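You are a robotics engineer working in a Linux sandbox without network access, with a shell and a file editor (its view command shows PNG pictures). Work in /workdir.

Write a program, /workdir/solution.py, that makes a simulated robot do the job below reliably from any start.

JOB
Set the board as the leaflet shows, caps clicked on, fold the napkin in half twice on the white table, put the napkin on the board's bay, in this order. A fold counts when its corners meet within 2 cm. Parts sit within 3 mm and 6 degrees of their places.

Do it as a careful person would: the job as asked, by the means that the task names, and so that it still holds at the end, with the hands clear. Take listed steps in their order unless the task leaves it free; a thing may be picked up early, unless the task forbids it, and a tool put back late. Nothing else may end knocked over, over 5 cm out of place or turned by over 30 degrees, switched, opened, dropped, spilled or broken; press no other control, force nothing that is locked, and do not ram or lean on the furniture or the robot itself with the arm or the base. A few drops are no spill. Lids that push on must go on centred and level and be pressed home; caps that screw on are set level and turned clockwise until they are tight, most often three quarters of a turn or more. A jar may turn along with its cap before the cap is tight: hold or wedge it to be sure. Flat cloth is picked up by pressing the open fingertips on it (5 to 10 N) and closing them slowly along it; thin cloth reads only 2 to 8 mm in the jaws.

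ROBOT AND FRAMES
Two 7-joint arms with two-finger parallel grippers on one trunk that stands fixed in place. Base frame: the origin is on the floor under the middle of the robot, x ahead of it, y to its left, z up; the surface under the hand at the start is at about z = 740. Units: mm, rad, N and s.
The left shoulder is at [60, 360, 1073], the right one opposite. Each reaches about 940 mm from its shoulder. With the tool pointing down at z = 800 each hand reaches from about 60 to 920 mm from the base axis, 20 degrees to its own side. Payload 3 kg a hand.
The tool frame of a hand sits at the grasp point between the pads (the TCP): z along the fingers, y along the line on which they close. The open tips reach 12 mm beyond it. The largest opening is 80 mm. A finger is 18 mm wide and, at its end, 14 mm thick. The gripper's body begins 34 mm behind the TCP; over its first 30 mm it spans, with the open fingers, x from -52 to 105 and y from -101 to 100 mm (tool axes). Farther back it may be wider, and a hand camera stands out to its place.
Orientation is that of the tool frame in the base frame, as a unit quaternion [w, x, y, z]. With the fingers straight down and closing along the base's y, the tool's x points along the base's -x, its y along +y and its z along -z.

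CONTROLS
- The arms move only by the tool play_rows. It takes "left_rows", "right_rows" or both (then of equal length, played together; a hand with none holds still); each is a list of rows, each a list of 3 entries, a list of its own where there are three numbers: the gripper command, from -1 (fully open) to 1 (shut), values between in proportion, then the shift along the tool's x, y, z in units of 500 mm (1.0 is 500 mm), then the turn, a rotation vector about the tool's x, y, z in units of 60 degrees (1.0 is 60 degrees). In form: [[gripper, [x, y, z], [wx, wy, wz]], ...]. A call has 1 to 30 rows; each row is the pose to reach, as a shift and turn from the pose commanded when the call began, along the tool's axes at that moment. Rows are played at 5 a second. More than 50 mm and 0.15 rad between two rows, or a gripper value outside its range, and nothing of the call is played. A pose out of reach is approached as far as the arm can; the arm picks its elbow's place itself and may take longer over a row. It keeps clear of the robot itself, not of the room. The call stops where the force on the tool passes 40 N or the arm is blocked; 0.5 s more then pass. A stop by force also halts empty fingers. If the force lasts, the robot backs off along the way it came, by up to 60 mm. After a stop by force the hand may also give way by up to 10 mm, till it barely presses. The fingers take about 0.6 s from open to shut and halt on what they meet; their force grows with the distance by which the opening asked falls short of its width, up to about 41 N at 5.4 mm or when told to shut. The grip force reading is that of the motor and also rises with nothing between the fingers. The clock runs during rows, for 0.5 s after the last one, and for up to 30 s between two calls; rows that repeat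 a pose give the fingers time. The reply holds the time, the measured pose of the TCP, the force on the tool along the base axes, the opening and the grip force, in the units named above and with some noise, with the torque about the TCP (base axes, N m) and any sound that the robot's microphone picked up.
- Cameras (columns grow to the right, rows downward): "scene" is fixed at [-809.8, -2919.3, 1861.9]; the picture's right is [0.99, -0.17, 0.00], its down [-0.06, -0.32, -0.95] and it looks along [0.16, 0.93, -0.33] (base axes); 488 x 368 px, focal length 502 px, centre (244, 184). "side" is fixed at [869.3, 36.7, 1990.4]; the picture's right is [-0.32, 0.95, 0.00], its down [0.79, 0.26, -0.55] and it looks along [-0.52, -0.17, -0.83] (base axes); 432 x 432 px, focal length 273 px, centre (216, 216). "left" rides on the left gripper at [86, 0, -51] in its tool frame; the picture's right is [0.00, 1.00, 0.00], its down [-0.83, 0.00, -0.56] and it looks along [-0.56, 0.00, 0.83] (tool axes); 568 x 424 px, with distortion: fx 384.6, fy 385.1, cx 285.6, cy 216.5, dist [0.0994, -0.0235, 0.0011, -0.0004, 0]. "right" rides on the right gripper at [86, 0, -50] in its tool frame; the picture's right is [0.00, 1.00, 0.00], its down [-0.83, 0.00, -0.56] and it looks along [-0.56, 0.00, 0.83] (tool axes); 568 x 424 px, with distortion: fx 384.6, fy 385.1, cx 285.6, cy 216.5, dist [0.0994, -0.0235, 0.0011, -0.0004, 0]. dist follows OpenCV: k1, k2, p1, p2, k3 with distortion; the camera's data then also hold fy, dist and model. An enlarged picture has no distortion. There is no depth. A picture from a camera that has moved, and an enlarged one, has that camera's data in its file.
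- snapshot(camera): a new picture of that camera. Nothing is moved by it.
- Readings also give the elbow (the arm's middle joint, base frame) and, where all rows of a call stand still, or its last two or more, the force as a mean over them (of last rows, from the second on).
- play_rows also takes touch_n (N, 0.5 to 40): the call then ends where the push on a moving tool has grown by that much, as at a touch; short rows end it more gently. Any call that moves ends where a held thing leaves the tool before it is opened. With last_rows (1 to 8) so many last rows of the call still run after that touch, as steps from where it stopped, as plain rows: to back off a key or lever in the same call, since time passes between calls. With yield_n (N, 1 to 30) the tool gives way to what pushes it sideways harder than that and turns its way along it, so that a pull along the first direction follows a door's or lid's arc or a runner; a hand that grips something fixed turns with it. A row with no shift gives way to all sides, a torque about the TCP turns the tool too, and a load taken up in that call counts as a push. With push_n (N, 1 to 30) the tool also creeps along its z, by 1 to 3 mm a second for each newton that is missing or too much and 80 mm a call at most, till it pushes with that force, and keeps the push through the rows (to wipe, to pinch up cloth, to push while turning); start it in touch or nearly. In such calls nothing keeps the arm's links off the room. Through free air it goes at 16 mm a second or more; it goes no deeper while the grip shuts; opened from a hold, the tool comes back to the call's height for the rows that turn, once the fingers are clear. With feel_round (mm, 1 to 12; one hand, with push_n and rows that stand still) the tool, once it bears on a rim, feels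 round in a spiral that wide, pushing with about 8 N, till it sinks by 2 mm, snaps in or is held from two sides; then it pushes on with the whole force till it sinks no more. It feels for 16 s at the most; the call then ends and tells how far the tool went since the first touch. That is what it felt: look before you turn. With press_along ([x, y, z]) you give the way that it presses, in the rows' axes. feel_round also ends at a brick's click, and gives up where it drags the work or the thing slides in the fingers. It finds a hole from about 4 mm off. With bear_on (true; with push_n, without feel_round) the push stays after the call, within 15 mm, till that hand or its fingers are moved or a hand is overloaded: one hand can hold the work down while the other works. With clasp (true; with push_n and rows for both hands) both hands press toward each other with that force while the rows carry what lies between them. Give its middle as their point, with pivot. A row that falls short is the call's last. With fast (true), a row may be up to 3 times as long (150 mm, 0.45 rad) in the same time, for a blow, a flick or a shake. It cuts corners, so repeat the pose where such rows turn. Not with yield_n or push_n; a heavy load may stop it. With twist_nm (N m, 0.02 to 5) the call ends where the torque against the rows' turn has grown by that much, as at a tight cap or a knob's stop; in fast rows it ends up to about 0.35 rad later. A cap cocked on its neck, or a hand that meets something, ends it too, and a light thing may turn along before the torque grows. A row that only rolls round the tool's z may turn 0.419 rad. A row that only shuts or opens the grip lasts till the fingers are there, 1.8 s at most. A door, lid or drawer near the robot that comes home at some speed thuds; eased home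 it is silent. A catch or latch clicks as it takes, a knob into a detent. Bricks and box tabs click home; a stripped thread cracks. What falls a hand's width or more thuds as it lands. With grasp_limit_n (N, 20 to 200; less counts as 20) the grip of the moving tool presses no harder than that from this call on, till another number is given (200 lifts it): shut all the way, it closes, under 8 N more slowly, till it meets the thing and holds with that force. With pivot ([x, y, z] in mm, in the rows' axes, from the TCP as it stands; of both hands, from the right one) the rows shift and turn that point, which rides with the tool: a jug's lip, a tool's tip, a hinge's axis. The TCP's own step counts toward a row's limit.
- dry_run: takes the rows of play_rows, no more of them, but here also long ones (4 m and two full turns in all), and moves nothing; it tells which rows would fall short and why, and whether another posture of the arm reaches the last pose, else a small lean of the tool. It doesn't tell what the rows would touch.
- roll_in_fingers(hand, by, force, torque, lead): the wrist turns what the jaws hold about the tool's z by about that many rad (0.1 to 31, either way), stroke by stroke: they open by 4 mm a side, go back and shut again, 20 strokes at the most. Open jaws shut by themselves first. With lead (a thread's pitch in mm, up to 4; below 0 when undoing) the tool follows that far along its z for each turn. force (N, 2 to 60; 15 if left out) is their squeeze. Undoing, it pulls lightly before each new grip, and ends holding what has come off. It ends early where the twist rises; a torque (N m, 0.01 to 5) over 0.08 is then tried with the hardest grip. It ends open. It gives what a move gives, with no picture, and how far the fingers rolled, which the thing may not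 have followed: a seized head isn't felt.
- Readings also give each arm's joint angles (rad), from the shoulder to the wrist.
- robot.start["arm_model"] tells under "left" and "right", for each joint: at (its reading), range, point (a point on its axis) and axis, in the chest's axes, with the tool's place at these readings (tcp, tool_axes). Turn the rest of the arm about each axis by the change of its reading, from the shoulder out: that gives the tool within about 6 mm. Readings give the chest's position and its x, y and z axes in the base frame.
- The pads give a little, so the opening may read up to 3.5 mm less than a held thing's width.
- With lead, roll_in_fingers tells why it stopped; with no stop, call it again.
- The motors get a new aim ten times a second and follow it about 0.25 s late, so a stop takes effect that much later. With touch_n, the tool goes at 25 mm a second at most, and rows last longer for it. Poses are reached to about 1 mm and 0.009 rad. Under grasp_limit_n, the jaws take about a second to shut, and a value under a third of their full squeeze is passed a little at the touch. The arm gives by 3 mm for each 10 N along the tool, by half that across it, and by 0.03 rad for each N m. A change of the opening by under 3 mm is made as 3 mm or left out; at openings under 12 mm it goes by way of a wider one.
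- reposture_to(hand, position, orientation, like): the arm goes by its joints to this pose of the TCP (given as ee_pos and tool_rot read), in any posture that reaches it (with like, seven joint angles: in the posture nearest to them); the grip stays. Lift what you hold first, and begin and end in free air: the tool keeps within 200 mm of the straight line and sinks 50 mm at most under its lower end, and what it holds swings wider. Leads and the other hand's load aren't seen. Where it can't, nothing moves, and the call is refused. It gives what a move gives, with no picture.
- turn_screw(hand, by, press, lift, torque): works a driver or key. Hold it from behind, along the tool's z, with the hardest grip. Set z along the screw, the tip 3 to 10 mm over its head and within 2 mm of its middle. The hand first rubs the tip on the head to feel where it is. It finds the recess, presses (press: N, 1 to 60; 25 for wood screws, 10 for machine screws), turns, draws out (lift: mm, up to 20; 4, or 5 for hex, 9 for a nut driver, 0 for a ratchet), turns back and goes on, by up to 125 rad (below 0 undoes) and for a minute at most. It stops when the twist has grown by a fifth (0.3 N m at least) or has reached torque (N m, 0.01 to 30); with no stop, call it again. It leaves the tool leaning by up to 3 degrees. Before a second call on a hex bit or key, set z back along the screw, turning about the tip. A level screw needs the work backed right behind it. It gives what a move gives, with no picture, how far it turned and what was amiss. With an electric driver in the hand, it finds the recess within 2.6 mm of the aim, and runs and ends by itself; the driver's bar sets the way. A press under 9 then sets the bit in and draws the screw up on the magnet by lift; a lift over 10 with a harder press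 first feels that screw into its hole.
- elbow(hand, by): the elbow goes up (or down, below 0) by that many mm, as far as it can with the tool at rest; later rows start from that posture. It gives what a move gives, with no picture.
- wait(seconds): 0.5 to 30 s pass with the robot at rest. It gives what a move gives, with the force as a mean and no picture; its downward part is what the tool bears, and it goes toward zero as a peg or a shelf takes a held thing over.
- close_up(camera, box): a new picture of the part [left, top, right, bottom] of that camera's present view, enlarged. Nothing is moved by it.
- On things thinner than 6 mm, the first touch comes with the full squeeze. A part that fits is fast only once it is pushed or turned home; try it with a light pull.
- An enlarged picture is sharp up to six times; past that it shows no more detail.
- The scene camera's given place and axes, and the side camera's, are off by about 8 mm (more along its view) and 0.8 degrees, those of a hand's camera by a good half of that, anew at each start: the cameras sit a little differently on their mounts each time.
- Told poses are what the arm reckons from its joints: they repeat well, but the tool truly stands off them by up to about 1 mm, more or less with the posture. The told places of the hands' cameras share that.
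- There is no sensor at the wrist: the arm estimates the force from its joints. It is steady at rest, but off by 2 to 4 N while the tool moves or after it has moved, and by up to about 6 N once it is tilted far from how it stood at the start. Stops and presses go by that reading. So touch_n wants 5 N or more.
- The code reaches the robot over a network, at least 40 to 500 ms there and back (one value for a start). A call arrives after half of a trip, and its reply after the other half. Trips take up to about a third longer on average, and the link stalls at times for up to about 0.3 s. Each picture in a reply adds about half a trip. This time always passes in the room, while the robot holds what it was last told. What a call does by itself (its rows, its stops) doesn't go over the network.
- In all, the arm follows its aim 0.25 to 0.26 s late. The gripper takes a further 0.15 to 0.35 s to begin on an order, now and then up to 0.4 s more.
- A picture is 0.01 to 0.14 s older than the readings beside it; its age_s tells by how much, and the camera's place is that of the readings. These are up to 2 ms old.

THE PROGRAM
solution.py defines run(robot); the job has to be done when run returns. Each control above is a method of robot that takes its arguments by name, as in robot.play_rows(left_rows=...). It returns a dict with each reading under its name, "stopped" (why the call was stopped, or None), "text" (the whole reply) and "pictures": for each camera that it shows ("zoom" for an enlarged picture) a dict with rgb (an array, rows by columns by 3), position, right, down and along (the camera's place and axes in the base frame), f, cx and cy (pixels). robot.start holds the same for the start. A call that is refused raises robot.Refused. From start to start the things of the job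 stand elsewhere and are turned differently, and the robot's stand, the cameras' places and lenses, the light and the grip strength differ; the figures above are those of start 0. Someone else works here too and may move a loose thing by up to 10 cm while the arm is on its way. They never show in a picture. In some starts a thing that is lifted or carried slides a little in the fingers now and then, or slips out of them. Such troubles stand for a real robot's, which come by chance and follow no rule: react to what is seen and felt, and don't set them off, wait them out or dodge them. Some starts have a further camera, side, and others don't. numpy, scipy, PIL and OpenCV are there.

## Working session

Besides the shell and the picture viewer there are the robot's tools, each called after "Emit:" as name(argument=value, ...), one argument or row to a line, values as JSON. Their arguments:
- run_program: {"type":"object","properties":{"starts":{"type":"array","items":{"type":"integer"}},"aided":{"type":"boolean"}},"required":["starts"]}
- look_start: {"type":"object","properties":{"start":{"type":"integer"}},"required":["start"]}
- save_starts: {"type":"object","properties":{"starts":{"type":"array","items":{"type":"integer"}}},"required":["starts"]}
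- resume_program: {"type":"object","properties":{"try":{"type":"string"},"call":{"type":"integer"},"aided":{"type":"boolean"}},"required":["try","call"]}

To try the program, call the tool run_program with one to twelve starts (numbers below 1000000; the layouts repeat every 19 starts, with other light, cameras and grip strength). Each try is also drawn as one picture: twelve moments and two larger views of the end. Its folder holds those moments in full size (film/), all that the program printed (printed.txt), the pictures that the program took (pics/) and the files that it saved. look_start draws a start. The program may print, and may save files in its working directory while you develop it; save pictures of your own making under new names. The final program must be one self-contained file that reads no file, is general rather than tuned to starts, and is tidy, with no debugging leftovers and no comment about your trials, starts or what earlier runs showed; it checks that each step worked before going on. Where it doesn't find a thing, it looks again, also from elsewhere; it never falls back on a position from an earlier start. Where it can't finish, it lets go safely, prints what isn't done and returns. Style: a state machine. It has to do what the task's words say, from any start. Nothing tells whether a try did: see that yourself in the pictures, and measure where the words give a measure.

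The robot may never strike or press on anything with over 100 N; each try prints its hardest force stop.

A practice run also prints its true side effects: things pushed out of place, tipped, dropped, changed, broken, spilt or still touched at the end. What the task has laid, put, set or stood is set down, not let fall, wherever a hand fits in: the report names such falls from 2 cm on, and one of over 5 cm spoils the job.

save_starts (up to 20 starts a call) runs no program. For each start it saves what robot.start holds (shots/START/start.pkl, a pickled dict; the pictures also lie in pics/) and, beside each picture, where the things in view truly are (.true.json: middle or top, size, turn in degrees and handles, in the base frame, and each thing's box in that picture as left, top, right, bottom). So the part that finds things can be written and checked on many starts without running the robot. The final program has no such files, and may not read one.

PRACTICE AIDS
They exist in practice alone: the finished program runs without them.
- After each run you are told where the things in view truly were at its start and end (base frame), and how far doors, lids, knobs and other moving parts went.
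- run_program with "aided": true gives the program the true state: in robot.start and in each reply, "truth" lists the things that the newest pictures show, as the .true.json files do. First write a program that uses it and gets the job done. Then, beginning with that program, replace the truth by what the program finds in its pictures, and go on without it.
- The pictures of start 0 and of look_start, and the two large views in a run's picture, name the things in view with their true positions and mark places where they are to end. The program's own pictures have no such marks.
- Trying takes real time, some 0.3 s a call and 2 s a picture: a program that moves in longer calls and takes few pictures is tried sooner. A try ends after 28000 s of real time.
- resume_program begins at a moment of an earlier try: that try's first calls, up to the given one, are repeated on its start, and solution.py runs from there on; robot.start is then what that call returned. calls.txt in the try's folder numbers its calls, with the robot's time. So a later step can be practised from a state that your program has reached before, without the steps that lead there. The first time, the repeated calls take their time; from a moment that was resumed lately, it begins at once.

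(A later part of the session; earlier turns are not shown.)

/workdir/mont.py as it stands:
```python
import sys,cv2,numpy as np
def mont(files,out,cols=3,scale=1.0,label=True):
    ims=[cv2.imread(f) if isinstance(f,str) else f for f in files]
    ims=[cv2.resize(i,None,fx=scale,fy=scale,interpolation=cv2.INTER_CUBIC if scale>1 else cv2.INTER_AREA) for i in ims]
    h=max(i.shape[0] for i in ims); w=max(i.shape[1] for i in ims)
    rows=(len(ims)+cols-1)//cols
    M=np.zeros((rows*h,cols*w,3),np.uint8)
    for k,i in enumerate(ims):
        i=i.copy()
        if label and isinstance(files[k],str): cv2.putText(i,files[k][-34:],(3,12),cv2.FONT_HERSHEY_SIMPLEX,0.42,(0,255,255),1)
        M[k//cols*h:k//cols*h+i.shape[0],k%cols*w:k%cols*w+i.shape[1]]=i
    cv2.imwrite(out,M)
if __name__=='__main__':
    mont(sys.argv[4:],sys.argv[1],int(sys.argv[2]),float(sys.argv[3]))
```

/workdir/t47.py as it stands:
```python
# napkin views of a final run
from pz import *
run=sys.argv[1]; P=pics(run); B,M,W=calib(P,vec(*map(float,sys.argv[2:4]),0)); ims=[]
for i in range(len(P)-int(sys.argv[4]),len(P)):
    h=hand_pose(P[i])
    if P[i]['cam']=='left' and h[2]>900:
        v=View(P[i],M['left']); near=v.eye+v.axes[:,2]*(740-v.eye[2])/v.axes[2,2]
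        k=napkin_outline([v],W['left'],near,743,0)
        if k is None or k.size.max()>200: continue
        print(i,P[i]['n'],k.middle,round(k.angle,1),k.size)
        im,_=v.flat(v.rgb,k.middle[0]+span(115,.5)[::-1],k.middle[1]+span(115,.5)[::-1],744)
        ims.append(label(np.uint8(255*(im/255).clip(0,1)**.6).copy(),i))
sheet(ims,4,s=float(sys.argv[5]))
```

View /workdir/v/a.png

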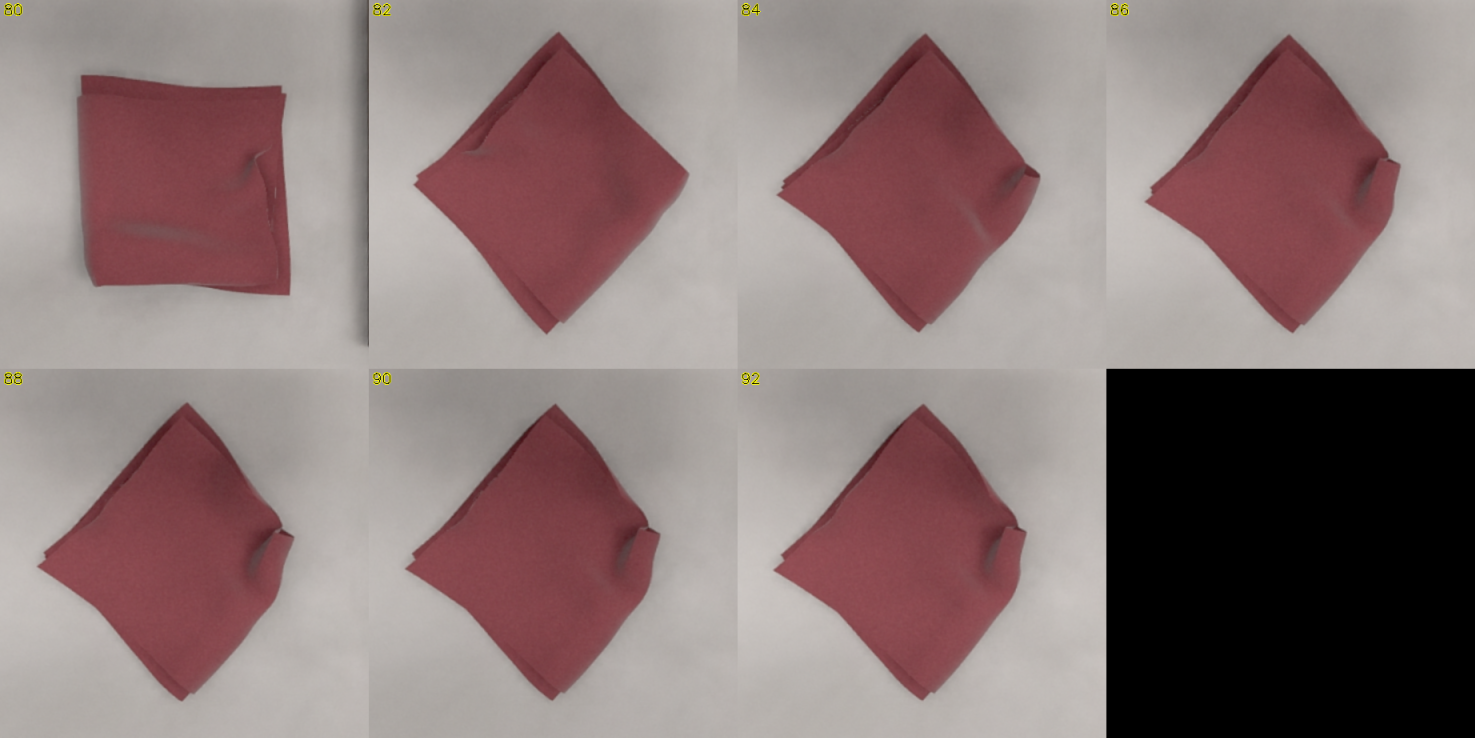

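```bash
cd /workdir; cat cs.py; grep -H -E 'FAIL pinch_corner|NOTE pinch_corner' runs/04[0-6]*/log.txt | sed 's/runs.//; s/.log.txt//' | cut -c1-120 | grep FAIL; grep -h -E 'NOTE pinch_corner' runs/04[4-6]*/log.txt | awk '{print $3}' | sort -n | tr '\n' ' '; for r in 044 045 046; do python cs.py $r; done 2>&1 | cut -c1-200 | head -50
```

```text
# cloth summary: python cs.py RUN [-v]
import sys,glob,re,numpy as np
for d in sorted(glob.glob('runs/'+sys.argv[1]+'*')):
    out=[]; par=''; prev=''; cur=''; fresh=False
    for l in open(d+'/log.txt'):
        if l.startswith('PARAM'): par=l[6:].strip().replace("'",'').replace(': ','=').replace(' ','')
        elif l.startswith('STATE'): prev,cur=cur,l.split()[1]; fresh=True
        elif l.startswith('PROBE'): prev=l.split()[1]; fresh=2
        elif l.startswith('  SHOT') and '[[' in l and (cur=='look_at_napkin' and fresh or fresh==2):
            fresh=False
            C=np.array(eval(l[l.index('[['):l.index(']]')+2]))
            sp=max(np.linalg.norm(a-b) for a in C for b in C)
            if sp>300: continue
            if sp>200: sp=min(max(np.linalg.norm(C[0]-C[3]),np.linalg.norm(C[1]-C[2])),max(np.linalg.norm(C[0]-C[1]),np.linalg.norm(C[3]-C[2]))); out.append('%s:%d'%(prev[:4],sp)); continue
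            out.append('%s:%d'%(prev[:4],sp)+(str((C-C[2])[[0,1,3],:2].tolist()).replace(' ','').replace('],[',' ')[1:-1] if '-v' in sys.argv else ''))
        elif l.startswith('NOTE pinch'): out.append('w='+(l[l.index('['):].strip().replace(' ','') if 'middle' in l else l.split()[-1]))
        elif l.startswith('FAIL'): out.append('X'+l[l.index("')")+2:].strip().replace(' ','') if 'did not take' in l else 'FAIL('+l[l.index('(')+2:][:36].strip()+')')
        elif 'STOP' in l and 'push on a moving' not in l and ('pinch' in cur or 'fold' in cur or 'napkin' in cur or 'drag' in cur): out.append('!'+('L' if 'left the' in l else 'F' if 'its limit' in l else l[l.index('STOP'):][:40].strip()))
    n=int(d.split('start')[1]); print(n,'L%d'%(n%19),par,' '.join(out))
042_start779:FAIL pinch_corner Failed('the fingers did not take the corner cleanly') (13.4,)
042_start779:FAIL pinch_corner Failed('the fingers did not take the corner cleanly') (13.4,)
042_start784:FAIL pinch_corner Failed('the fingers did not take the corner cleanly') (0.0,)
042_start784:FAIL pinch_corner Failed('the fingers did not take the corner cleanly') (0.0,)
042_start784:FAIL pinch_corner Failed('the fingers did not take the corner cleanly') (1.3,)
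042_start784:FAIL pinch_corner Failed('the fingers did not take the corner cleanly') (0.0,)
042_start798:FAIL pinch_corner Failed('the fingers did not take the corner cleanly') (0.0,)
042_start798:FAIL pinch_corner Failed('the fingers did not take the corner cleanly') (0.0,)
042_start798:FAIL pinch_corner Failed('the fingers did not take the corner cleanly') (0.0,)
042_start803:FAIL pinch_corner Failed('the fingers did not take the corner cleanly') (0.0,)
042_start817:FAIL pinch_corner Failed('the fingers did not take the corner cleanly') (0.0,)
042_start817:FAIL pinch_corner Failed('the fingers did not take the corner cleanly') (0.0,)
042_start817:FAIL pinch_corner Failed('the fingers did not take the corner cleanly') (1.8,)
042_start817:FAIL pinch_corner Failed('the fingers did not take the corner cleanly') (0.0,)
043_start846:FAIL pinch_corner Failed('the fingers did not take the corner cleanly') (11.0,)
None None None None None None None None None None None None None None None None None None None None None None None None None cap cap cap cap cap cap cap cap 4.8 5.2 5.3 5.6 5.6 5.7 5.8 5.8 5.9 855 L0  w=[2.5,2.4] firs:3 w=6.0 seco:10 turn:10 !L w=5.7 pinc:11 lift:10 down:10 drag:10
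856 L1  FAIL(the stopper is not under the fingers) FAIL(34 is not a number from 1 to 30')) FAIL(34 is not a number from 1 to 30')) FAIL(34 is not a number from 1 to 30')) FAIL(34 is not a number from 
858 L3  
859 L4  
861 L6  FAIL(the cap is not under the fingers') () FAIL(34 is not a number from 1 to 30')) FAIL(34 is not a number from 1 to 30')) FAIL(the cap did not stay where it was pu) FAIL(the cap is not under 
862 L7  
864 L9  FAIL(the cup is not under the fingers') () w=[2.4,2.1] firs:3 w=5.7 seco:11 turn:14 !L w=5.7 pinc:14 lift:15 down:12 drag:11
865 L10  
866 L11  FAIL(it slipped out of the fingers')) w=[2.2,2.4] firs:3 w=5.6 seco:12 turn:12 !L w=4.4 pinc:10 lift:10 down:12 drag:11
867 L12  FAIL(it slipped out of the fingers')) w=[2.2,2.2] firs:3 w=6.8 seco:9 turn:11 w=6.8 pinc:10 !L lift:11 down:11 drag:11 !L !L w=7.0 pinc:15 lift:13 down:31 drag:31
868 L13  w=[2.6,2.0] firs:2 w=5.6 seco:12 turn:12 w=7.9 pinc:11 !L lift:10 down:10 drag:10 turn:10 !L w=6.3 pinc:11 lift:11 down:11 drag:12
871 L16  FAIL(the dish is not under the fingers')) !F w=[2.4,2.2] firs:4 w=4.6 seco:10 turn:10 w=8.0 pinc:10 !L lift:10 down:10 drag:10
874 L0 {dummy=2,last=6} w=[2.3,2.3] firs:3 w=5.3 !L seco:10 turn:8 w=6.5 pinc:10 dumm:17 turn:16 !L w=6.5 pinc:17 dumm:19 turn:19 !L !L w=4.2 pinc:22 lift:22 down:25 drag:22
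875 L1 {mode=glass,inject=glass,tip=-30} FAIL(the glass is not where it was seen')) FAIL(the glass is nowhere to be seen'))
879 L5 {dummy=2,last=4.5} w=[2.2,2.2] firs:6 w=5.5 seco:12 turn:11 !L w=5.1 pinc:12 dumm:14 turn:14 w=5.7 pinc:13 dumm:12 !L w=5.6 pinc:13 lift:15 down:13 drag:12
880 L6 {dummy=2,last=6} w=[2.3,2.3] firs:3 w=5.5 seco:10 turn:11 w=7.6 pinc:12 dumm:13 turn:13 w=7.1 pinc:13 dumm:14 w=6.7 pinc:12 !L lift:13 down:10 drag:10
883 L9 {mode=glass,inject=glass,tip=-32,far=170} 
885 L11 {mode=cupcarafe,inject=carafe,tip=-35,far=20} 
887 L13 {mode=atomiser,inject=atomiser,tip=25,far=30} FAIL(the right hand cannot reach its goal) FAIL(the atomiser does not go into its pl)
890 L16 {mode=dish,inject=dish,tip=-55,far=30} FAIL(the dish is nowhere to be seen')) FAIL(the dish is nowhere to be seen')) FAIL(the dish is nowhere to be seen')) FAIL(the dish is nowhere to be seen'
891 L17 {dummy=2,last=4.5} w=[2.2,2.4] firs:3 w=5.6 seco:9 turn:12 w=5.1 pinc:12 dumm:12 turn:12 w=4.4 pinc:12 dumm:12 turn:13 w=4.2 pinc:13 lift:12 down:12 drag:12
893 L0 {dummy=2,last=6} w=[2.2,2.2] firs:3 w=5.4 seco:12 turn:11 !L w=7.4 pinc:12 dumm:11 turn:12 !L w=7.7 pinc:11 dumm:11 turn:12 w=8.0 pinc:12 lift:11 down:12 drag:12
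898 L5 {dummy=2,last=4.5} w=[2.3,2.3] firs:3 !L w=5.0 seco:11 turn:11 !L w=5.0 pinc:15 dumm:15 turn:15 w=5.3 pinc:16 dumm:16 turn:15 !L w=5.0 pinc:15 lift:15 down:13 drag:13
899 L6 {dummy=2,last=6} w=[2.3,2.3] firs:3 w=5.6 seco:9 turn:8 !L w=6.9 pinc:10 dumm:10 turn:11 w=6.6 pinc:9 dumm:10 w=5.9 pinc:9 lift:11 down:11 drag:11 turn:12 w=6.3 pinc:12 !L lift:11 down:11 drag:
912 L0 {mode=full} w=[2.2,2.2] firs:3 w=5.7 seco:12 turn:11 w=5.7 !L drag:12
913 L1 {mode=glass,inject=glass,tip=-30} 
914 L2 {mode=full} w=[2.2,2.2] firs:4 w=5.6 seco:14 turn:13 !L w=5.6 !L drag:16
915 L3 {mode=full} w=[2.2,2.3] firs:3 X[80.0,60.9] reco:5 X[80.0,60.3] reco:3 !L w=4.9 seco:10 turn:12 w=5.6 !L drag:9
917 L5 {mode=full} FAIL(it slipped out of the fingers')) w=[2.2,2.2] firs:5 w=5.5 seco:9 turn:14 w=5.2 !L drag:9
919 L7 {mode=full} w=[2.4,2.2] firs:3 w=5.4 seco:11 turn:10 !L w=5.8 drag:13
920 L8 {mode=full} 
921 L9 {mode=glass,inject=glass,tip=-32,far=100} 
924 L12 {mode=full} FAIL(the cup is not under the fingers')) w=[2.2,2.2] firs:3 w=6.1 seco:12 turn:10 !L w=5.9 !L drag:12 turn:12 !L w=5.3 drag:12
926 L14 {mode=full} FAIL(it slipped out of the fingers')) FAIL(the stopper is not under the fingers) w=[2.2,2.2] firs:3 w=5.8 seco:10 turn:12 w=4.8 !L drag:10
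928 L16 {mode=dish,inject=dish,tip=-55,far=30} FAIL(the dish is not where it was seen')) FAIL(the dish is not where it was seen')) FAIL(the dish is not where it was seen')) FAIL(the dish is nowhere to
930 L18 {mode=full} w=[2.2,2.1] firs:5 w=5.4 seco:10 turn:5 !L !L w=5.8 !L !L drag:16
```

```bash
cd /workdir; python cs.py 042 | grep -E '^(779|784|798|803|817)' | cut -c1-420; python cs.py 043 | grep -E '^846' | cut -c1-300; grep -A12 -m1 'STATE pinch_corner' runs/043_start846/log.txt | cut -c1-170;  grep -A12 -m1 'STATE pinch_corner' runs/046_start912/log.txt | cut -c1-170;  python t47.py 051_start1042 465 -160 12 0.6; cp v/a.png v/b.png; python t47.py 051_start1033 465 -210 10 0.6; python mont.py v/c.png 1 1 v/b.png v/a.png
```

```text
779 L0 {ins=32,roll=2} X([5.4,2.2],) X([7.0,2.2],) w=[2.2,2.2] firs:4 w=5.8 seco:12 turn:9 X(13.4,) reco:14 X(13.4,)
784 L5 {ins=26,roll=2} w=[2.1,2.3] firs:7 w=5.7 seco:7 turn:7 w=10.1 pinc:10 dumm:10 turn:12 !L X(0.0,) reco:17 turn:18 X(0.0,) reco:21 turn:22 w=2.9 pinc:22 dumm:21 turn:21 w=2.9 pinc:22 !L lift:22 down:22 drag:22 w=3.6 pinc:22 !L lift:23 down:23 drag:23 w=2.3 pinc:23 !L lift:24 down:24 drag:24 X(1.3,) reco:24 !L X(0.0,)
798 L0 {ins=26,roll=2} X([5.8,2.0],) w=[2.0,2.0] firs:5 w=7.5 seco:15 turn:14 X(0.0,) reco:15 !L w=3.8 pinc:15 dumm:17 turn:17 X(0.0,) reco:18 turn:18 X(0.0,)
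803 L5 {ins=26} w=[1.9,1.9] firs:5 !L w=5.7 !L seco:8 turn:11 !L X(0.0,) reco:14 w=3.7 pinc:14 dumm:17 turn:18 w=3.6 pinc:18 dumm:21 turn:20 w=3.6 pinc:20 lift:20 down:18 drag:20
817 L0 {ins=26} w=[4.2,2.1] firs:23 w=5.5 seco:22 turn:24 X(0.0,) reco:30 !L X(0.0,) reco:32 X(1.8,) reco:31 X(0.0,)
846 L10 {over=4,roll=1.2,mode=full} w=[2.3,2.3] firs:3 w=5.5 seco:11 turn:12 !L X(11.0,) reco:12 w=7.5 pinc:11 !L lift:13 down:12 drag:12
STATE pinch_corner cap t=592 real=1006
  t=594.4 [9]  l [542.7, 11.1, 815.5] F=[-0.4, 0.5, -0.1] T=[-0.05, 0.09, 0.08] w=80.0 gf=0.1
  t=595.7 [1]  l [542.7, 11.5, 796.7] F=[1.5, 0.0, 1.2] T=[-0.09, 0.27, 0.17] w=47.0 gf=0.0
  t=596.7 [2]  l [543.1, 11.1, 763.0] F=[1.1, 0.3, 0.2] T=[-0.02, 0.22, 0.07] w=47.0 gf=0.0
  SHOT 69 left pinch_corner [[540, 178, 749], [542, 174, 741], [540, 175, 741], [550, 179, 741]]
  t=598.0 [3]  l [542.5, 11.5, 755.8] F=[-0.8, 0.2, 0.3] T=[0.08, 0.0, 0.1] w=47.0 gf=0.1
  t=599.4 [4] {'push_n': 14, 'grasp_limit_n': 200} l [543.8, 10.3, 754.1] F=[-1.9, 1.2, 14.1] T=[0.47, 0.14, 0.16] w=47.3 gf=0.6
  t=603.2 [16] {'push_n': 14} l [544.6, 26.1, 754.1] F=[2.0, -2.6, 12.7] T=[-0.01, 0.17, 0.08] w=11.9 gf=1.0
  t=604.6 [2] {'push_n': 14, 'grasp_limit_n': 200} l [545.0, 27.3, 754.6] F=[-0.3, -1.0, 1.4] T=[0.03, 0.04, 0.06] w=11.0 gf=0.2 STOP stopped in row 2 (left hand): the he
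  t=607.6 [10] {'push_n': 5} l [545.7, 7.1, 753.7] F=[0.0, 3.5, 7.7] T=[0.14, 0.31, -0.03] w=54.8 gf=0.1
FAIL pinch_corner Failed('the fingers did not take the corner cleanly') (11.0,)
STATE recover cap t=608 real=1079
  t=609.5 [2]  l [545.7, 7.2, 754.2] F=[0.9, 0.4, -0.3] T=[-0.01, 0.2, 0.06] w=66.7 gf=0.0
STATE pinch_corner cap t=688 real=1509
  t=691.1 [9]  l [450.4, 9.7, 815.5] F=[1.3, 1.1, -2.1] T=[-0.15, 0.04, 0.04] w=79.9 gf=0.0
  t=692.6 [1]  l [451.5, 8.6, 795.9] F=[0.8, 1.6, -2.4] T=[-0.35, -0.22, 0.08] w=46.9 gf=0.0
  t=694.0 [2]  l [451.1, 7.9, 762.9] F=[0.9, 0.3, -1.6] T=[0.07, -0.09, 0.08] w=46.9 gf=0.0
  SHOT 67 left pinch_corner [[453, 176, 749], [453, 171, 741], [451, 173, 742], [461, 177, 741]]
  t=696.1 [3]  l [451.3, 9.3, 756.6] F=[0.7, 0.6, -0.9] T=[0.11, 0.14, 0.16] w=46.9 gf=0.3
  t=697.7 [4] {'push_n': 14, 'grasp_limit_n': 200} l [451.9, 8.7, 753.8] F=[-1.2, 2.2, 12.8] T=[0.46, 0.09, -0.05] w=47.3 gf=1.1
  t=701.8 [16] {'push_n': 14} l [452.8, 23.5, 754.1] F=[-0.8, -1.9, 12.4] T=[-0.12, -0.18, -0.1] w=12.5 gf=1.7
  t=704.4 [2] {'push_n': 14, 'grasp_limit_n': 200} l [452.7, 24.8, 754.1] F=[-0.9, 0.9, 12.0] T=[-0.03, -0.28, -0.2] w=5.7 gf=7.0
NOTE pinch_corner 5.7
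STATE drag_into_bay cap t=704 real=1558
  t=706.0 [6]  l [451.2, 20.7, 775.5] F=[-0.5, 1.8, -3.3] T=[-0.23, 0.0, 0.11] w=2.6 gf=34.8 STOP stopped in row 5 (left hand): the held thing left the tool; the commande
  t=707.5 [3]  l [452.5, 17.1, 794.5] F=[0.1, 0.6, -3.9] T=[-0.17, -0.1, -0.1] w=4.2 gf=1.8
63 370 [471.5  61.9 740. ] 0.0 [138. 136.]
65 382 [405.   90.4 740. ] -45.0 [141.  131.8]
67 396 [402.8  88.8 740. ] -43.8 [134.6 137.2]
69 413 [ 401.9 -159.8  740. ] -41.1 [146.2 141.1]
71 407 [469.   12.6 740. ] 0.0 [137. 135.]
73 419 [401.6  41.6 740. ] -45.0 [138.9 135.4]
75 436 [ 384.4 -211.5  740. ] -28.1 [143.5 141.3]
```

View /workdir/v/c.png

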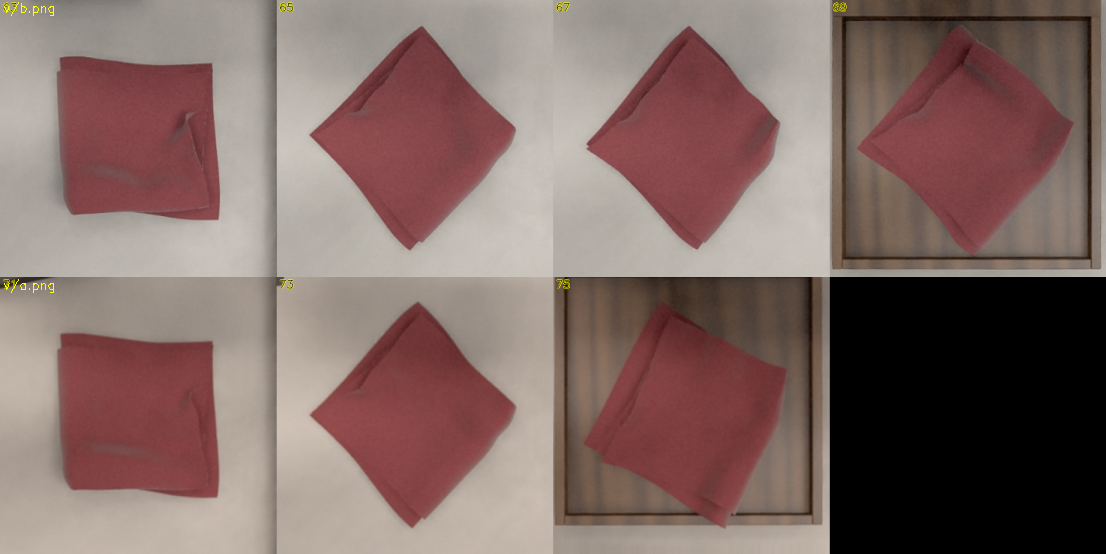

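```bash
cd /workdir; ls; ls src; wc -l src/*; cat src/80_folding.py
```

```text
a0.txt
a1.txt
align.pkl
all_truth.txt
base0.py
base1.py
bt.py
build.sh
c1.py
c2.py
cal0.py
cl.py
cmp.py
core.py
cp.py
cs.py
cv.py
debug.py
dev.py
ds.py
e1.py
ed.py
exp.py
exp2.py
exp3.py
exp4.py
exp5.py
exp6.py
exp7.py
exp8.py
exp9.py
exp_cloth.py
h_cloth.py
h_mix.py
h_track.py
h_var.py
lay.py
layouts.pkl
lg.sh
mklay.py
mont.py
mounts.pkl
par.py
pics
ps.py
ps2.py
ps3.py
ps4.py
ps5.py
pz.py
runs
shots
sn.py
solution.py
src
src_v10
src_v2
src_v3
src_v4
src_v5
src_v6
src_v7
src_v8
src_v9
st.sh
start0
t1.py
t10.py
t11.py
t12.py
t13.py
t14.py
t15.py
t16.py
t17.py
t18.py
t19.py
t2.py
t20.py
t21.py
t22.py
t23.py
t24.py
t25.py
t26.py
t27.py
t28.py
t29.py
t3.py
t30.py
t31.py
t32.py
t33.py
t34.py
t35.py
t36.py
t37.py
t38.py
t39.py
t4.py
t40.py
t41.py
t42.py
t43.py
t44.py
t45.py
t46.py
t47.py
t5.py
t6.py
t7.py
t8.py
t9.py
t_cal.py
t_col.py
t_det.py
t_fit.py
t_ring.py
v
vl.py
zm.py
00_head.py
10_arms.py
20_view.py
30_board.py
40_parts.py
50_room.py
60_cloth.py
70_work.py
75_setting.py
80_folding.py
90_job.py
    59 src/00_head.py
   197 src/10_arms.py
   120 src/20_view.py
   164 src/30_board.py
   336 src/40_parts.py
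   139 src/50_room.py
    66 src/60_cloth.py
   180 src/70_work.py
   560 src/75_setting.py
   182 src/80_folding.py
    56 src/90_job.py
  2059 total
# ---------------------------------------------------------------- folding the napkin

class Folding(Workplace):
    """The states that fold the napkin and bring it to the bay. Each move ends with a look at the napkin."""

    def expect(self, middle, angle, size):
        """Say how the napkin should lie now; its x axis points from the first fold to the open edge."""
        self.napkin = Outline(None, vec(*middle[:2], TABLE), angle, size * vec(1, 1))
        return self.look_at_napkin

    def look_at_napkin(self):
        """Look from above till all of the napkin has been seen, and go on according to how it lies."""
        if self.napkin is None:
            self.expect(on_board(self.board, -45, 300), self.board[2], NAPKIN)
        near, angle, views = self.napkin.middle, self.napkin.angle, []
        for x, y in [(0, 0)] + [(x, y) for y in (0, 150, -150) for x in (-100, 100)]:
            views.append(self.look("left", near + vec(x, y, 0), 400 if views else 190 + 0.75 * self.napkin.size.max()))
            napkin = napkin_outline(views, self.whites["left"], near, ground(self.board, near) + 3, angle)
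            if napkin and napkin.whole:
                break
        else:
            raise Failed("the napkin is not to be seen")
        self.napkin = napkin
        x, y = in_board_axes(self.board, napkin.middle) - vec(LANE, 0)
        if napkin.fits(NAPKIN + 7, 12):
            return self.pinch_middle
        if napkin.fits(vec(NAPKIN / 2 + 2, NAPKIN + 4), 14):
            return self.pinch_end
        if not napkin.fits(NAPKIN / 2 + 3, 20):
            raise Failed("the napkin is not folded true")
        if np.hypot(x, y) < 50:
            self.home.append("napkin")
            return self.check_board
        if abs(napkin.angle - self.board[2] - 135) > 8 or abs(x) > 15 or not -18 < y - RUN_UP < 40:
            return self.turn_napkin
        return self.pinch_corner

    def bear_on(self, poses, opening, force):
        """Set the open fingertips down on the cloth and press, if it still lies as it was seen."""
        arms = self.arms
        arms.openings.update({hand: opening for hand in poses})
        for above, step in ((40, 45), (7, 17)):
            arms.follow({hand: [shifted(pose, above * UP)] for hand, pose in poses.items()}, step=step)
        if not all(lies_as_seen(self.view(hand), self.whites[hand], self.napkin) for hand in poses):
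            raise Failed("the napkin is not where it was seen")
        arms.follow({hand: [pose] for hand, pose in poses.items()}, step=3)
        arms.grip(list(poses), *[opening] * 4, push_n=force, grasp_limit_n=200)

    def sweep(self, way, force, last):
        """Close the left hand along the cloth, while the finger ahead keeps it pinned."""
        arms = self.arms
        start, first = arms.pose("left"), arms.openings["left"]
        openings = np.repeat(np.linspace(first, 12, 9)[1:], 2)
        for _ in range(5):
            start[2] = arms.pose("left")[2]
            poses = [shifted(start, way * (first - opening) / 2) for opening in openings]
            stop = arms.play({"left": arms.rows("left", poses, openings)}, push_n=force)
            openings = openings[openings < arms.width("left") + 1]
            if not stop or arms.width("left") < 14:
                break
        if stop:
            arms.grip_pushing("left", force, *[12] * 4)
        arms.grip_pushing("left", force, last, last)

    def side_by_side(self, middle, angle, z, apart=232):
        """Poses of both hands on a line across the napkin, closing along the angle, cameras outward."""
        return {hand: pose_of(vec(*middle[:2], z) + side * apart / 2 * level(angle + 90), angle - side * 90)
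                for hand, side in zip(HANDS, (-1, 1))}

    def move_both(self, middle, angle, z, step):
        paths = {hand: [pose] for hand, pose in self.side_by_side(middle, angle, z).items()}
        self.arms.follow(paths, step=step, cloth=True)

    def pinch_middle(self):
        """Pinch up the napkin's middle line with both hands."""
        arms, napkin = self.arms, self.napkin
        middle = np.mean([napkin.corner(direction) for direction in (45, 135, 225, 315)], 0)
        above = self.side_by_side(middle, napkin.angle, TABLE + 200, 260)
        self.travel("left", above["left"])
        arms.move("right", above["right"])
        self.tries["pleat"] += 1
        opening, thickest = PLEAT_TRIES[min(self.tries["pleat"], len(PLEAT_TRIES)) - 1]
        self.bear_on(self.side_by_side(middle, napkin.angle, TIPS_DOWN), opening, 10)
        arms.grip_pushing(HANDS, 10, 0, 0)
        if not (1 < arms.width("right") < thickest and 1 < arms.width("left") < 4.6):
            arms.grip_pushing(HANDS, 5, 20, 40, 54, 60)
            raise Failed("the fingers did not take one clean pleat")
        self.move_both(middle, napkin.angle, TIPS_DOWN + HANG + 21, 12)
        return self.first_fold

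    def first_fold(self):
        """Lay down the napkin that hangs by its middle, drawing the fold towards the robot."""
        angle, end = self.board[2], on_board(self.board, np.clip(430 - self.board[0], -115, -45), 290)
        self.move_both(end + 1.35 * HANG * level(angle), angle, TIPS_DOWN + HANG + 21, 6)
        self.move_both(end, angle, TIPS_DOWN + 5, 10.5)
        self.arms.grip(HANDS, 30, OPEN, OPEN)
        self.move_both(end, angle, TABLE + 180, 36)
        return self.expect(end + 50 * level(angle), angle, vec(NAPKIN / 2, NAPKIN))

    def pinch_end(self):
        """Take both layers of the folded napkin's left end."""
        left, right = self.napkin.corner(45), self.napkin.corner(-45)
        along = unit(left - right)
        point = left + 63 * np.cross(UP, along) + (5 - 53 / 2) * along
        pose = at_height(pose_of(point, heading(along) - 90, 0, -1.2), TIPS_DOWN)
        self.travel("left", shifted(pose, 60 * UP))
        self.bear_on({"left": pose}, 53, 8)
        self.sweep(-along, 8, 4)
        if not 3 < self.arms.width("left") < 7.8 or self.arms.squeeze("left") < 1.5:
            self.undo_sweep(-along, 53)
            raise Failed("the fingers did not take both layers cleanly")
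        return self.second_fold

    def undo_sweep(self, way, opening):
        start = self.arms.pose("left")
        openings = np.linspace(12, opening + 8, 10)
        poses = [shifted(start, -way * (width - 12) / 2) for width in openings]
        self.arms.play({"left": self.arms.rows("left", poses, openings)}, push_n=5)
        self.arms.openings["left"] = opening + 8

    def second_fold(self):
        """Carry that end over in an arc, lay it on the other end, and smooth the corners down."""
        arms, napkin = self.arms, self.napkin
        left, right = napkin.corner(45), napkin.corner(-45)
        along, start = unit(left - right), arms.pose("left")
        angle, radius = heading(along) - 90, (start[:3] - (left + right) / 2) @ along
        arc = [pose_of(vec(*start[:2], TIPS_DOWN + 1 + 12 * t) + 0.9 * radius * np.sin(np.pi * t) * UP
                       - (radius + 1.5) * (1 - np.cos(np.pi * t)) * along, angle)
               for t in np.linspace(0, 1, 25)[1:]]
        self.expect(napkin.point(0, -NAPKIN / 4), angle, NAPKIN / 2)
        arms.move("left", *arc, cloth=True)
        arms.grip("left", 20, 40, 40)
        arms.shift("left", 70 * UP, step=20)
        corner = at_height(pose_of(right + 16 * along + 15 * np.cross(UP, along), angle - 90), TIPS_DOWN + 4)
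        arms.openings["left"] = 30
        arms.move("left", shifted(corner, 43 * UP))
        arms.move("left", corner, step=8)
        arms.grip("left", *[30] * 4, push_n=5)
        arms.shift("left", 60 * UP, step=8)
        return self.look_at_napkin

    def turn_napkin(self):
        """Press on the napkin and slide it round till its closed corner, where all layers join, faces the bay."""
        arms, napkin = self.arms, self.napkin
        goal, angle = on_board(self.board, LANE, RUN_UP), self.board[2] + 135
        swing = angle - napkin.angle
        pose = pose_of(napkin.point(0, 0, TIPS_DOWN + 4), -swing / 2)
        self.travel("left", shifted(pose, 60 * UP))
        self.bear_on({"left": pose}, 60, 8)
        arms.move("left", pose_of(vec(*goal[:2], arms.pose("left")[2]), swing / 2), step=5, push_n=8)
        arms.shift("left", 70 * UP, step=20)
        return self.expect(goal, angle, NAPKIN / 2)

    def pinch_corner(self):
        """Take all four layers at the closed corner."""
        napkin = self.napkin
        back = level(napkin.angle - 45)
        depth = napkin.border @ back[:2]
        tip = vec(*napkin.border[abs(depth - depth.min() - 22) < 3].mean(0), TIPS_DOWN + 3) - 22 * back
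        inside, opening, force = 33, 47, 14
        pose = pose_of(tip + (inside - opening / 2) * back, napkin.angle - 135, 0, 1.2)
        self.travel("left", shifted(pose, 60 * UP))
        self.bear_on({"left": pose}, opening, force)
        self.sweep(back, force, 4.5)
        if not 2.2 < self.arms.width("left") < 10:
            self.undo_sweep(back, opening)
            raise Failed("the fingers did not take the corner cleanly")
        return self.drag_into_bay

    def drag_into_bay(self):
        """Lift that corner over the board's rim and draw the rest after it, so that the layers trail alike."""
        arms, start = self.arms, self.arms.pose("left")
        z, back = TABLE + 54, level(self.board[2] + 90)
        end = pose_of(on_board(self.board, LANE, -64, z), self.board[2])
        arms.move("left", at_height(shifted(start, -8 * back), z), step=8, cloth=True)
        arms.move("left", shifted(end, 25 * back), step=10, cloth=True)
        arms.move("left", at_height(end, BAY_FLOOR + 19), step=6, cloth=True)
        arms.grip("left", 18, 26, 26)
        arms.shift("left", 80 * UP, step=20)
        return self.expect(on_board(self.board, *BAY_MIDDLE), self.napkin.angle, NAPKIN / 2)
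```

```bash
cd /workdir; cat src/60_cloth.py; cat src/90_job.py
```

```text
# ---------------------------------------------------------------- the napkin

NAPKIN = 261.0
HANG = 103.5                # how far the napkin hangs below fingers that hold its middle
LANE = -62.0                # the line across the board along which it is drawn into the bay
RUN_UP = 250.0              # how far beside the board's middle it lies before that
TIPS_DOWN = TABLE + 13      # height of the grasp point with the fingertips on flat cloth
PLEAT_TRIES = [(48, 3.3), (52, 3.3), (46, 3.3), (50, 4.6)]      # opening to start from, thickest pleat to accept


@dataclass
class Outline:
    """The napkin's border as seen from above, and the least oblong round it."""
    border: np.ndarray
    middle: np.ndarray
    angle: float
    size: np.ndarray
    area: float = 0.0
    whole: bool = False

    def point(self, x, y, z=TABLE):
        """A point given in the oblong's axes."""
        return vec(*self.middle[:2], z) + turn("z", self.angle) @ vec(x, y, 0)

    def corner(self, direction):
        """The corner that points in a direction, counted from the oblong's x axis."""
        outward = level(self.angle + direction)
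        depth = self.border @ outward[:2]
        return vec(*self.border[depth > depth.max() - 1].mean(0), TABLE) + 1.5 * outward

    def fits(self, size, tolerance):
        return bool((abs(self.size - size) < tolerance).all() and self.area > 0.8 * self.size.prod())


def napkin_outline(views, white, near, z, angle):
    """The outline of the red cloth near a point, with the oblong's axes nearest to that angle; or None."""
    xs, ys = near[0] + span(330, 1), near[1] + span(400, 1)
    red, seen = 0.0, 0.0
    for view in views:
        mask, valid = view.flat(colour_mask(view, white, "red"), xs, ys, z)
        red, seen = red + mask * valid, seen + valid
    mask = cv2.morphologyEx(np.uint8(red > 0.55 * seen), cv2.MORPH_OPEN, np.ones((3, 3)))
    mask = cv2.morphologyEx(mask, cv2.MORPH_CLOSE, np.ones((5, 5)))
    borders = cv2.findContours(mask, cv2.RETR_EXTERNAL, cv2.CHAIN_APPROX_NONE)[0]
    cells = max(borders, key=cv2.contourArea, default=None)
    if cells is None or cv2.contourArea(cells) < 3000:
        return None
    rows, columns = cells[:, 0, 1], cells[:, 0, 0]
    whole = bool(cv2.erode(np.uint8(seen > 0), np.ones((7, 7)), borderValue=0)[rows, columns].all())
    border = np.c_[xs[rows], ys[columns]]
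    angle += (cv2.minAreaRect(np.float32(border))[2] - angle + 45) % 90 - 45
    axes = turn("z", angle)[:2, :2]
    low, high = (border @ axes).min(0), (border @ axes).max(0)
    return Outline(border, vec(*axes @ (low + high) / 2, TABLE), angle, high - low + 1, cv2.contourArea(cells), whole)


def lies_as_seen(view, white, outline):
    """Whether a close picture shows the napkin within the outline that was found before."""
    points = outline.middle + grid(span(220, 3), span(220, 3), [3])
    depth = np.array([cv2.pointPolygonTest(np.float32(outline.border[::8]), tuple(p[:2]), True) for p in points])
    pixels = view.project(points)
    telling = view.shows(pixels) & (abs(depth) > 7) & (abs(depth) < 25)
    red = sample(colour_mask(view, white, "red"), pixels[telling]) > 0.5
    return bool(np.sum(red != (depth[telling] > 0)) <= 0.25 * len(red))


# ---------------------------------------------------------------- the job

class Job(Setting, Folding):
    """The state machine."""

    def __init__(self, robot):
        super().__init__(robot)
        self.slipped = False    # whether the last trouble was that a part left the fingers
        self.stuck = False      # whether the troubles have become too many to go on

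    def run(self):
        state = self.find_board
        while state:
            try:
                state = state()
            except Exception as trouble:
                print(f"{state.__name__}: {trouble}")
                self.tries["trouble"] += 1
                self.tries[str(trouble)] += 1
                self.stuck |= self.tries["trouble"] > 20 or self.tries[str(trouble)] > 5
                self.slipped = isinstance(trouble, Dropped)
                state = self.recover if self.tries["trouble"] < 25 else self.report

    def recover(self):
        """After a trouble: get rid of what is held, rise, and take the job up again where it stands."""
        arms = self.arms
        if self.held is not None:
            hand = self.plan.hand
            if not self.slipped and arms.width(hand) > 4:
                return self.put_back
            self.lose(self.part, in_base_axes(self.held, arms.pose(hand)).foot)
            self.held = None
        for hand in HANDS:
            pose = arms.pose(hand)
            if stretch(hand, pose) > STRETCH[1] + 3:
                arms.shift(hand, 30 * UP - 30 * level(arm_heading(hand, pose)))
            if pose[2] < TABLE + 170:
                arms.grip(hand, *[min(OPEN, max(arms.openings[hand], arms.width(hand) + 12))] * 2)
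                arms.move(hand, within_reach(hand, shifted(arms.pose(hand), 60 * UP)), step=12)
        if self.stuck:
            return self.finish
        return self.look_at_napkin if self.napkin and "napkin" not in self.home else self.choose

    def finish(self):
        for hand in HANDS:
            self.arms.openings[hand] = OPEN
            self.park(hand)
        return self.report

    def report(self):
        undone = [name for name in [*PARTS, "napkin"] if name not in self.home]
        print(f"Not done: {', '.join(undone)}." if undone else "The board is set and the napkin lies in its bay.")


def run(robot):
    Job(robot).run()
```

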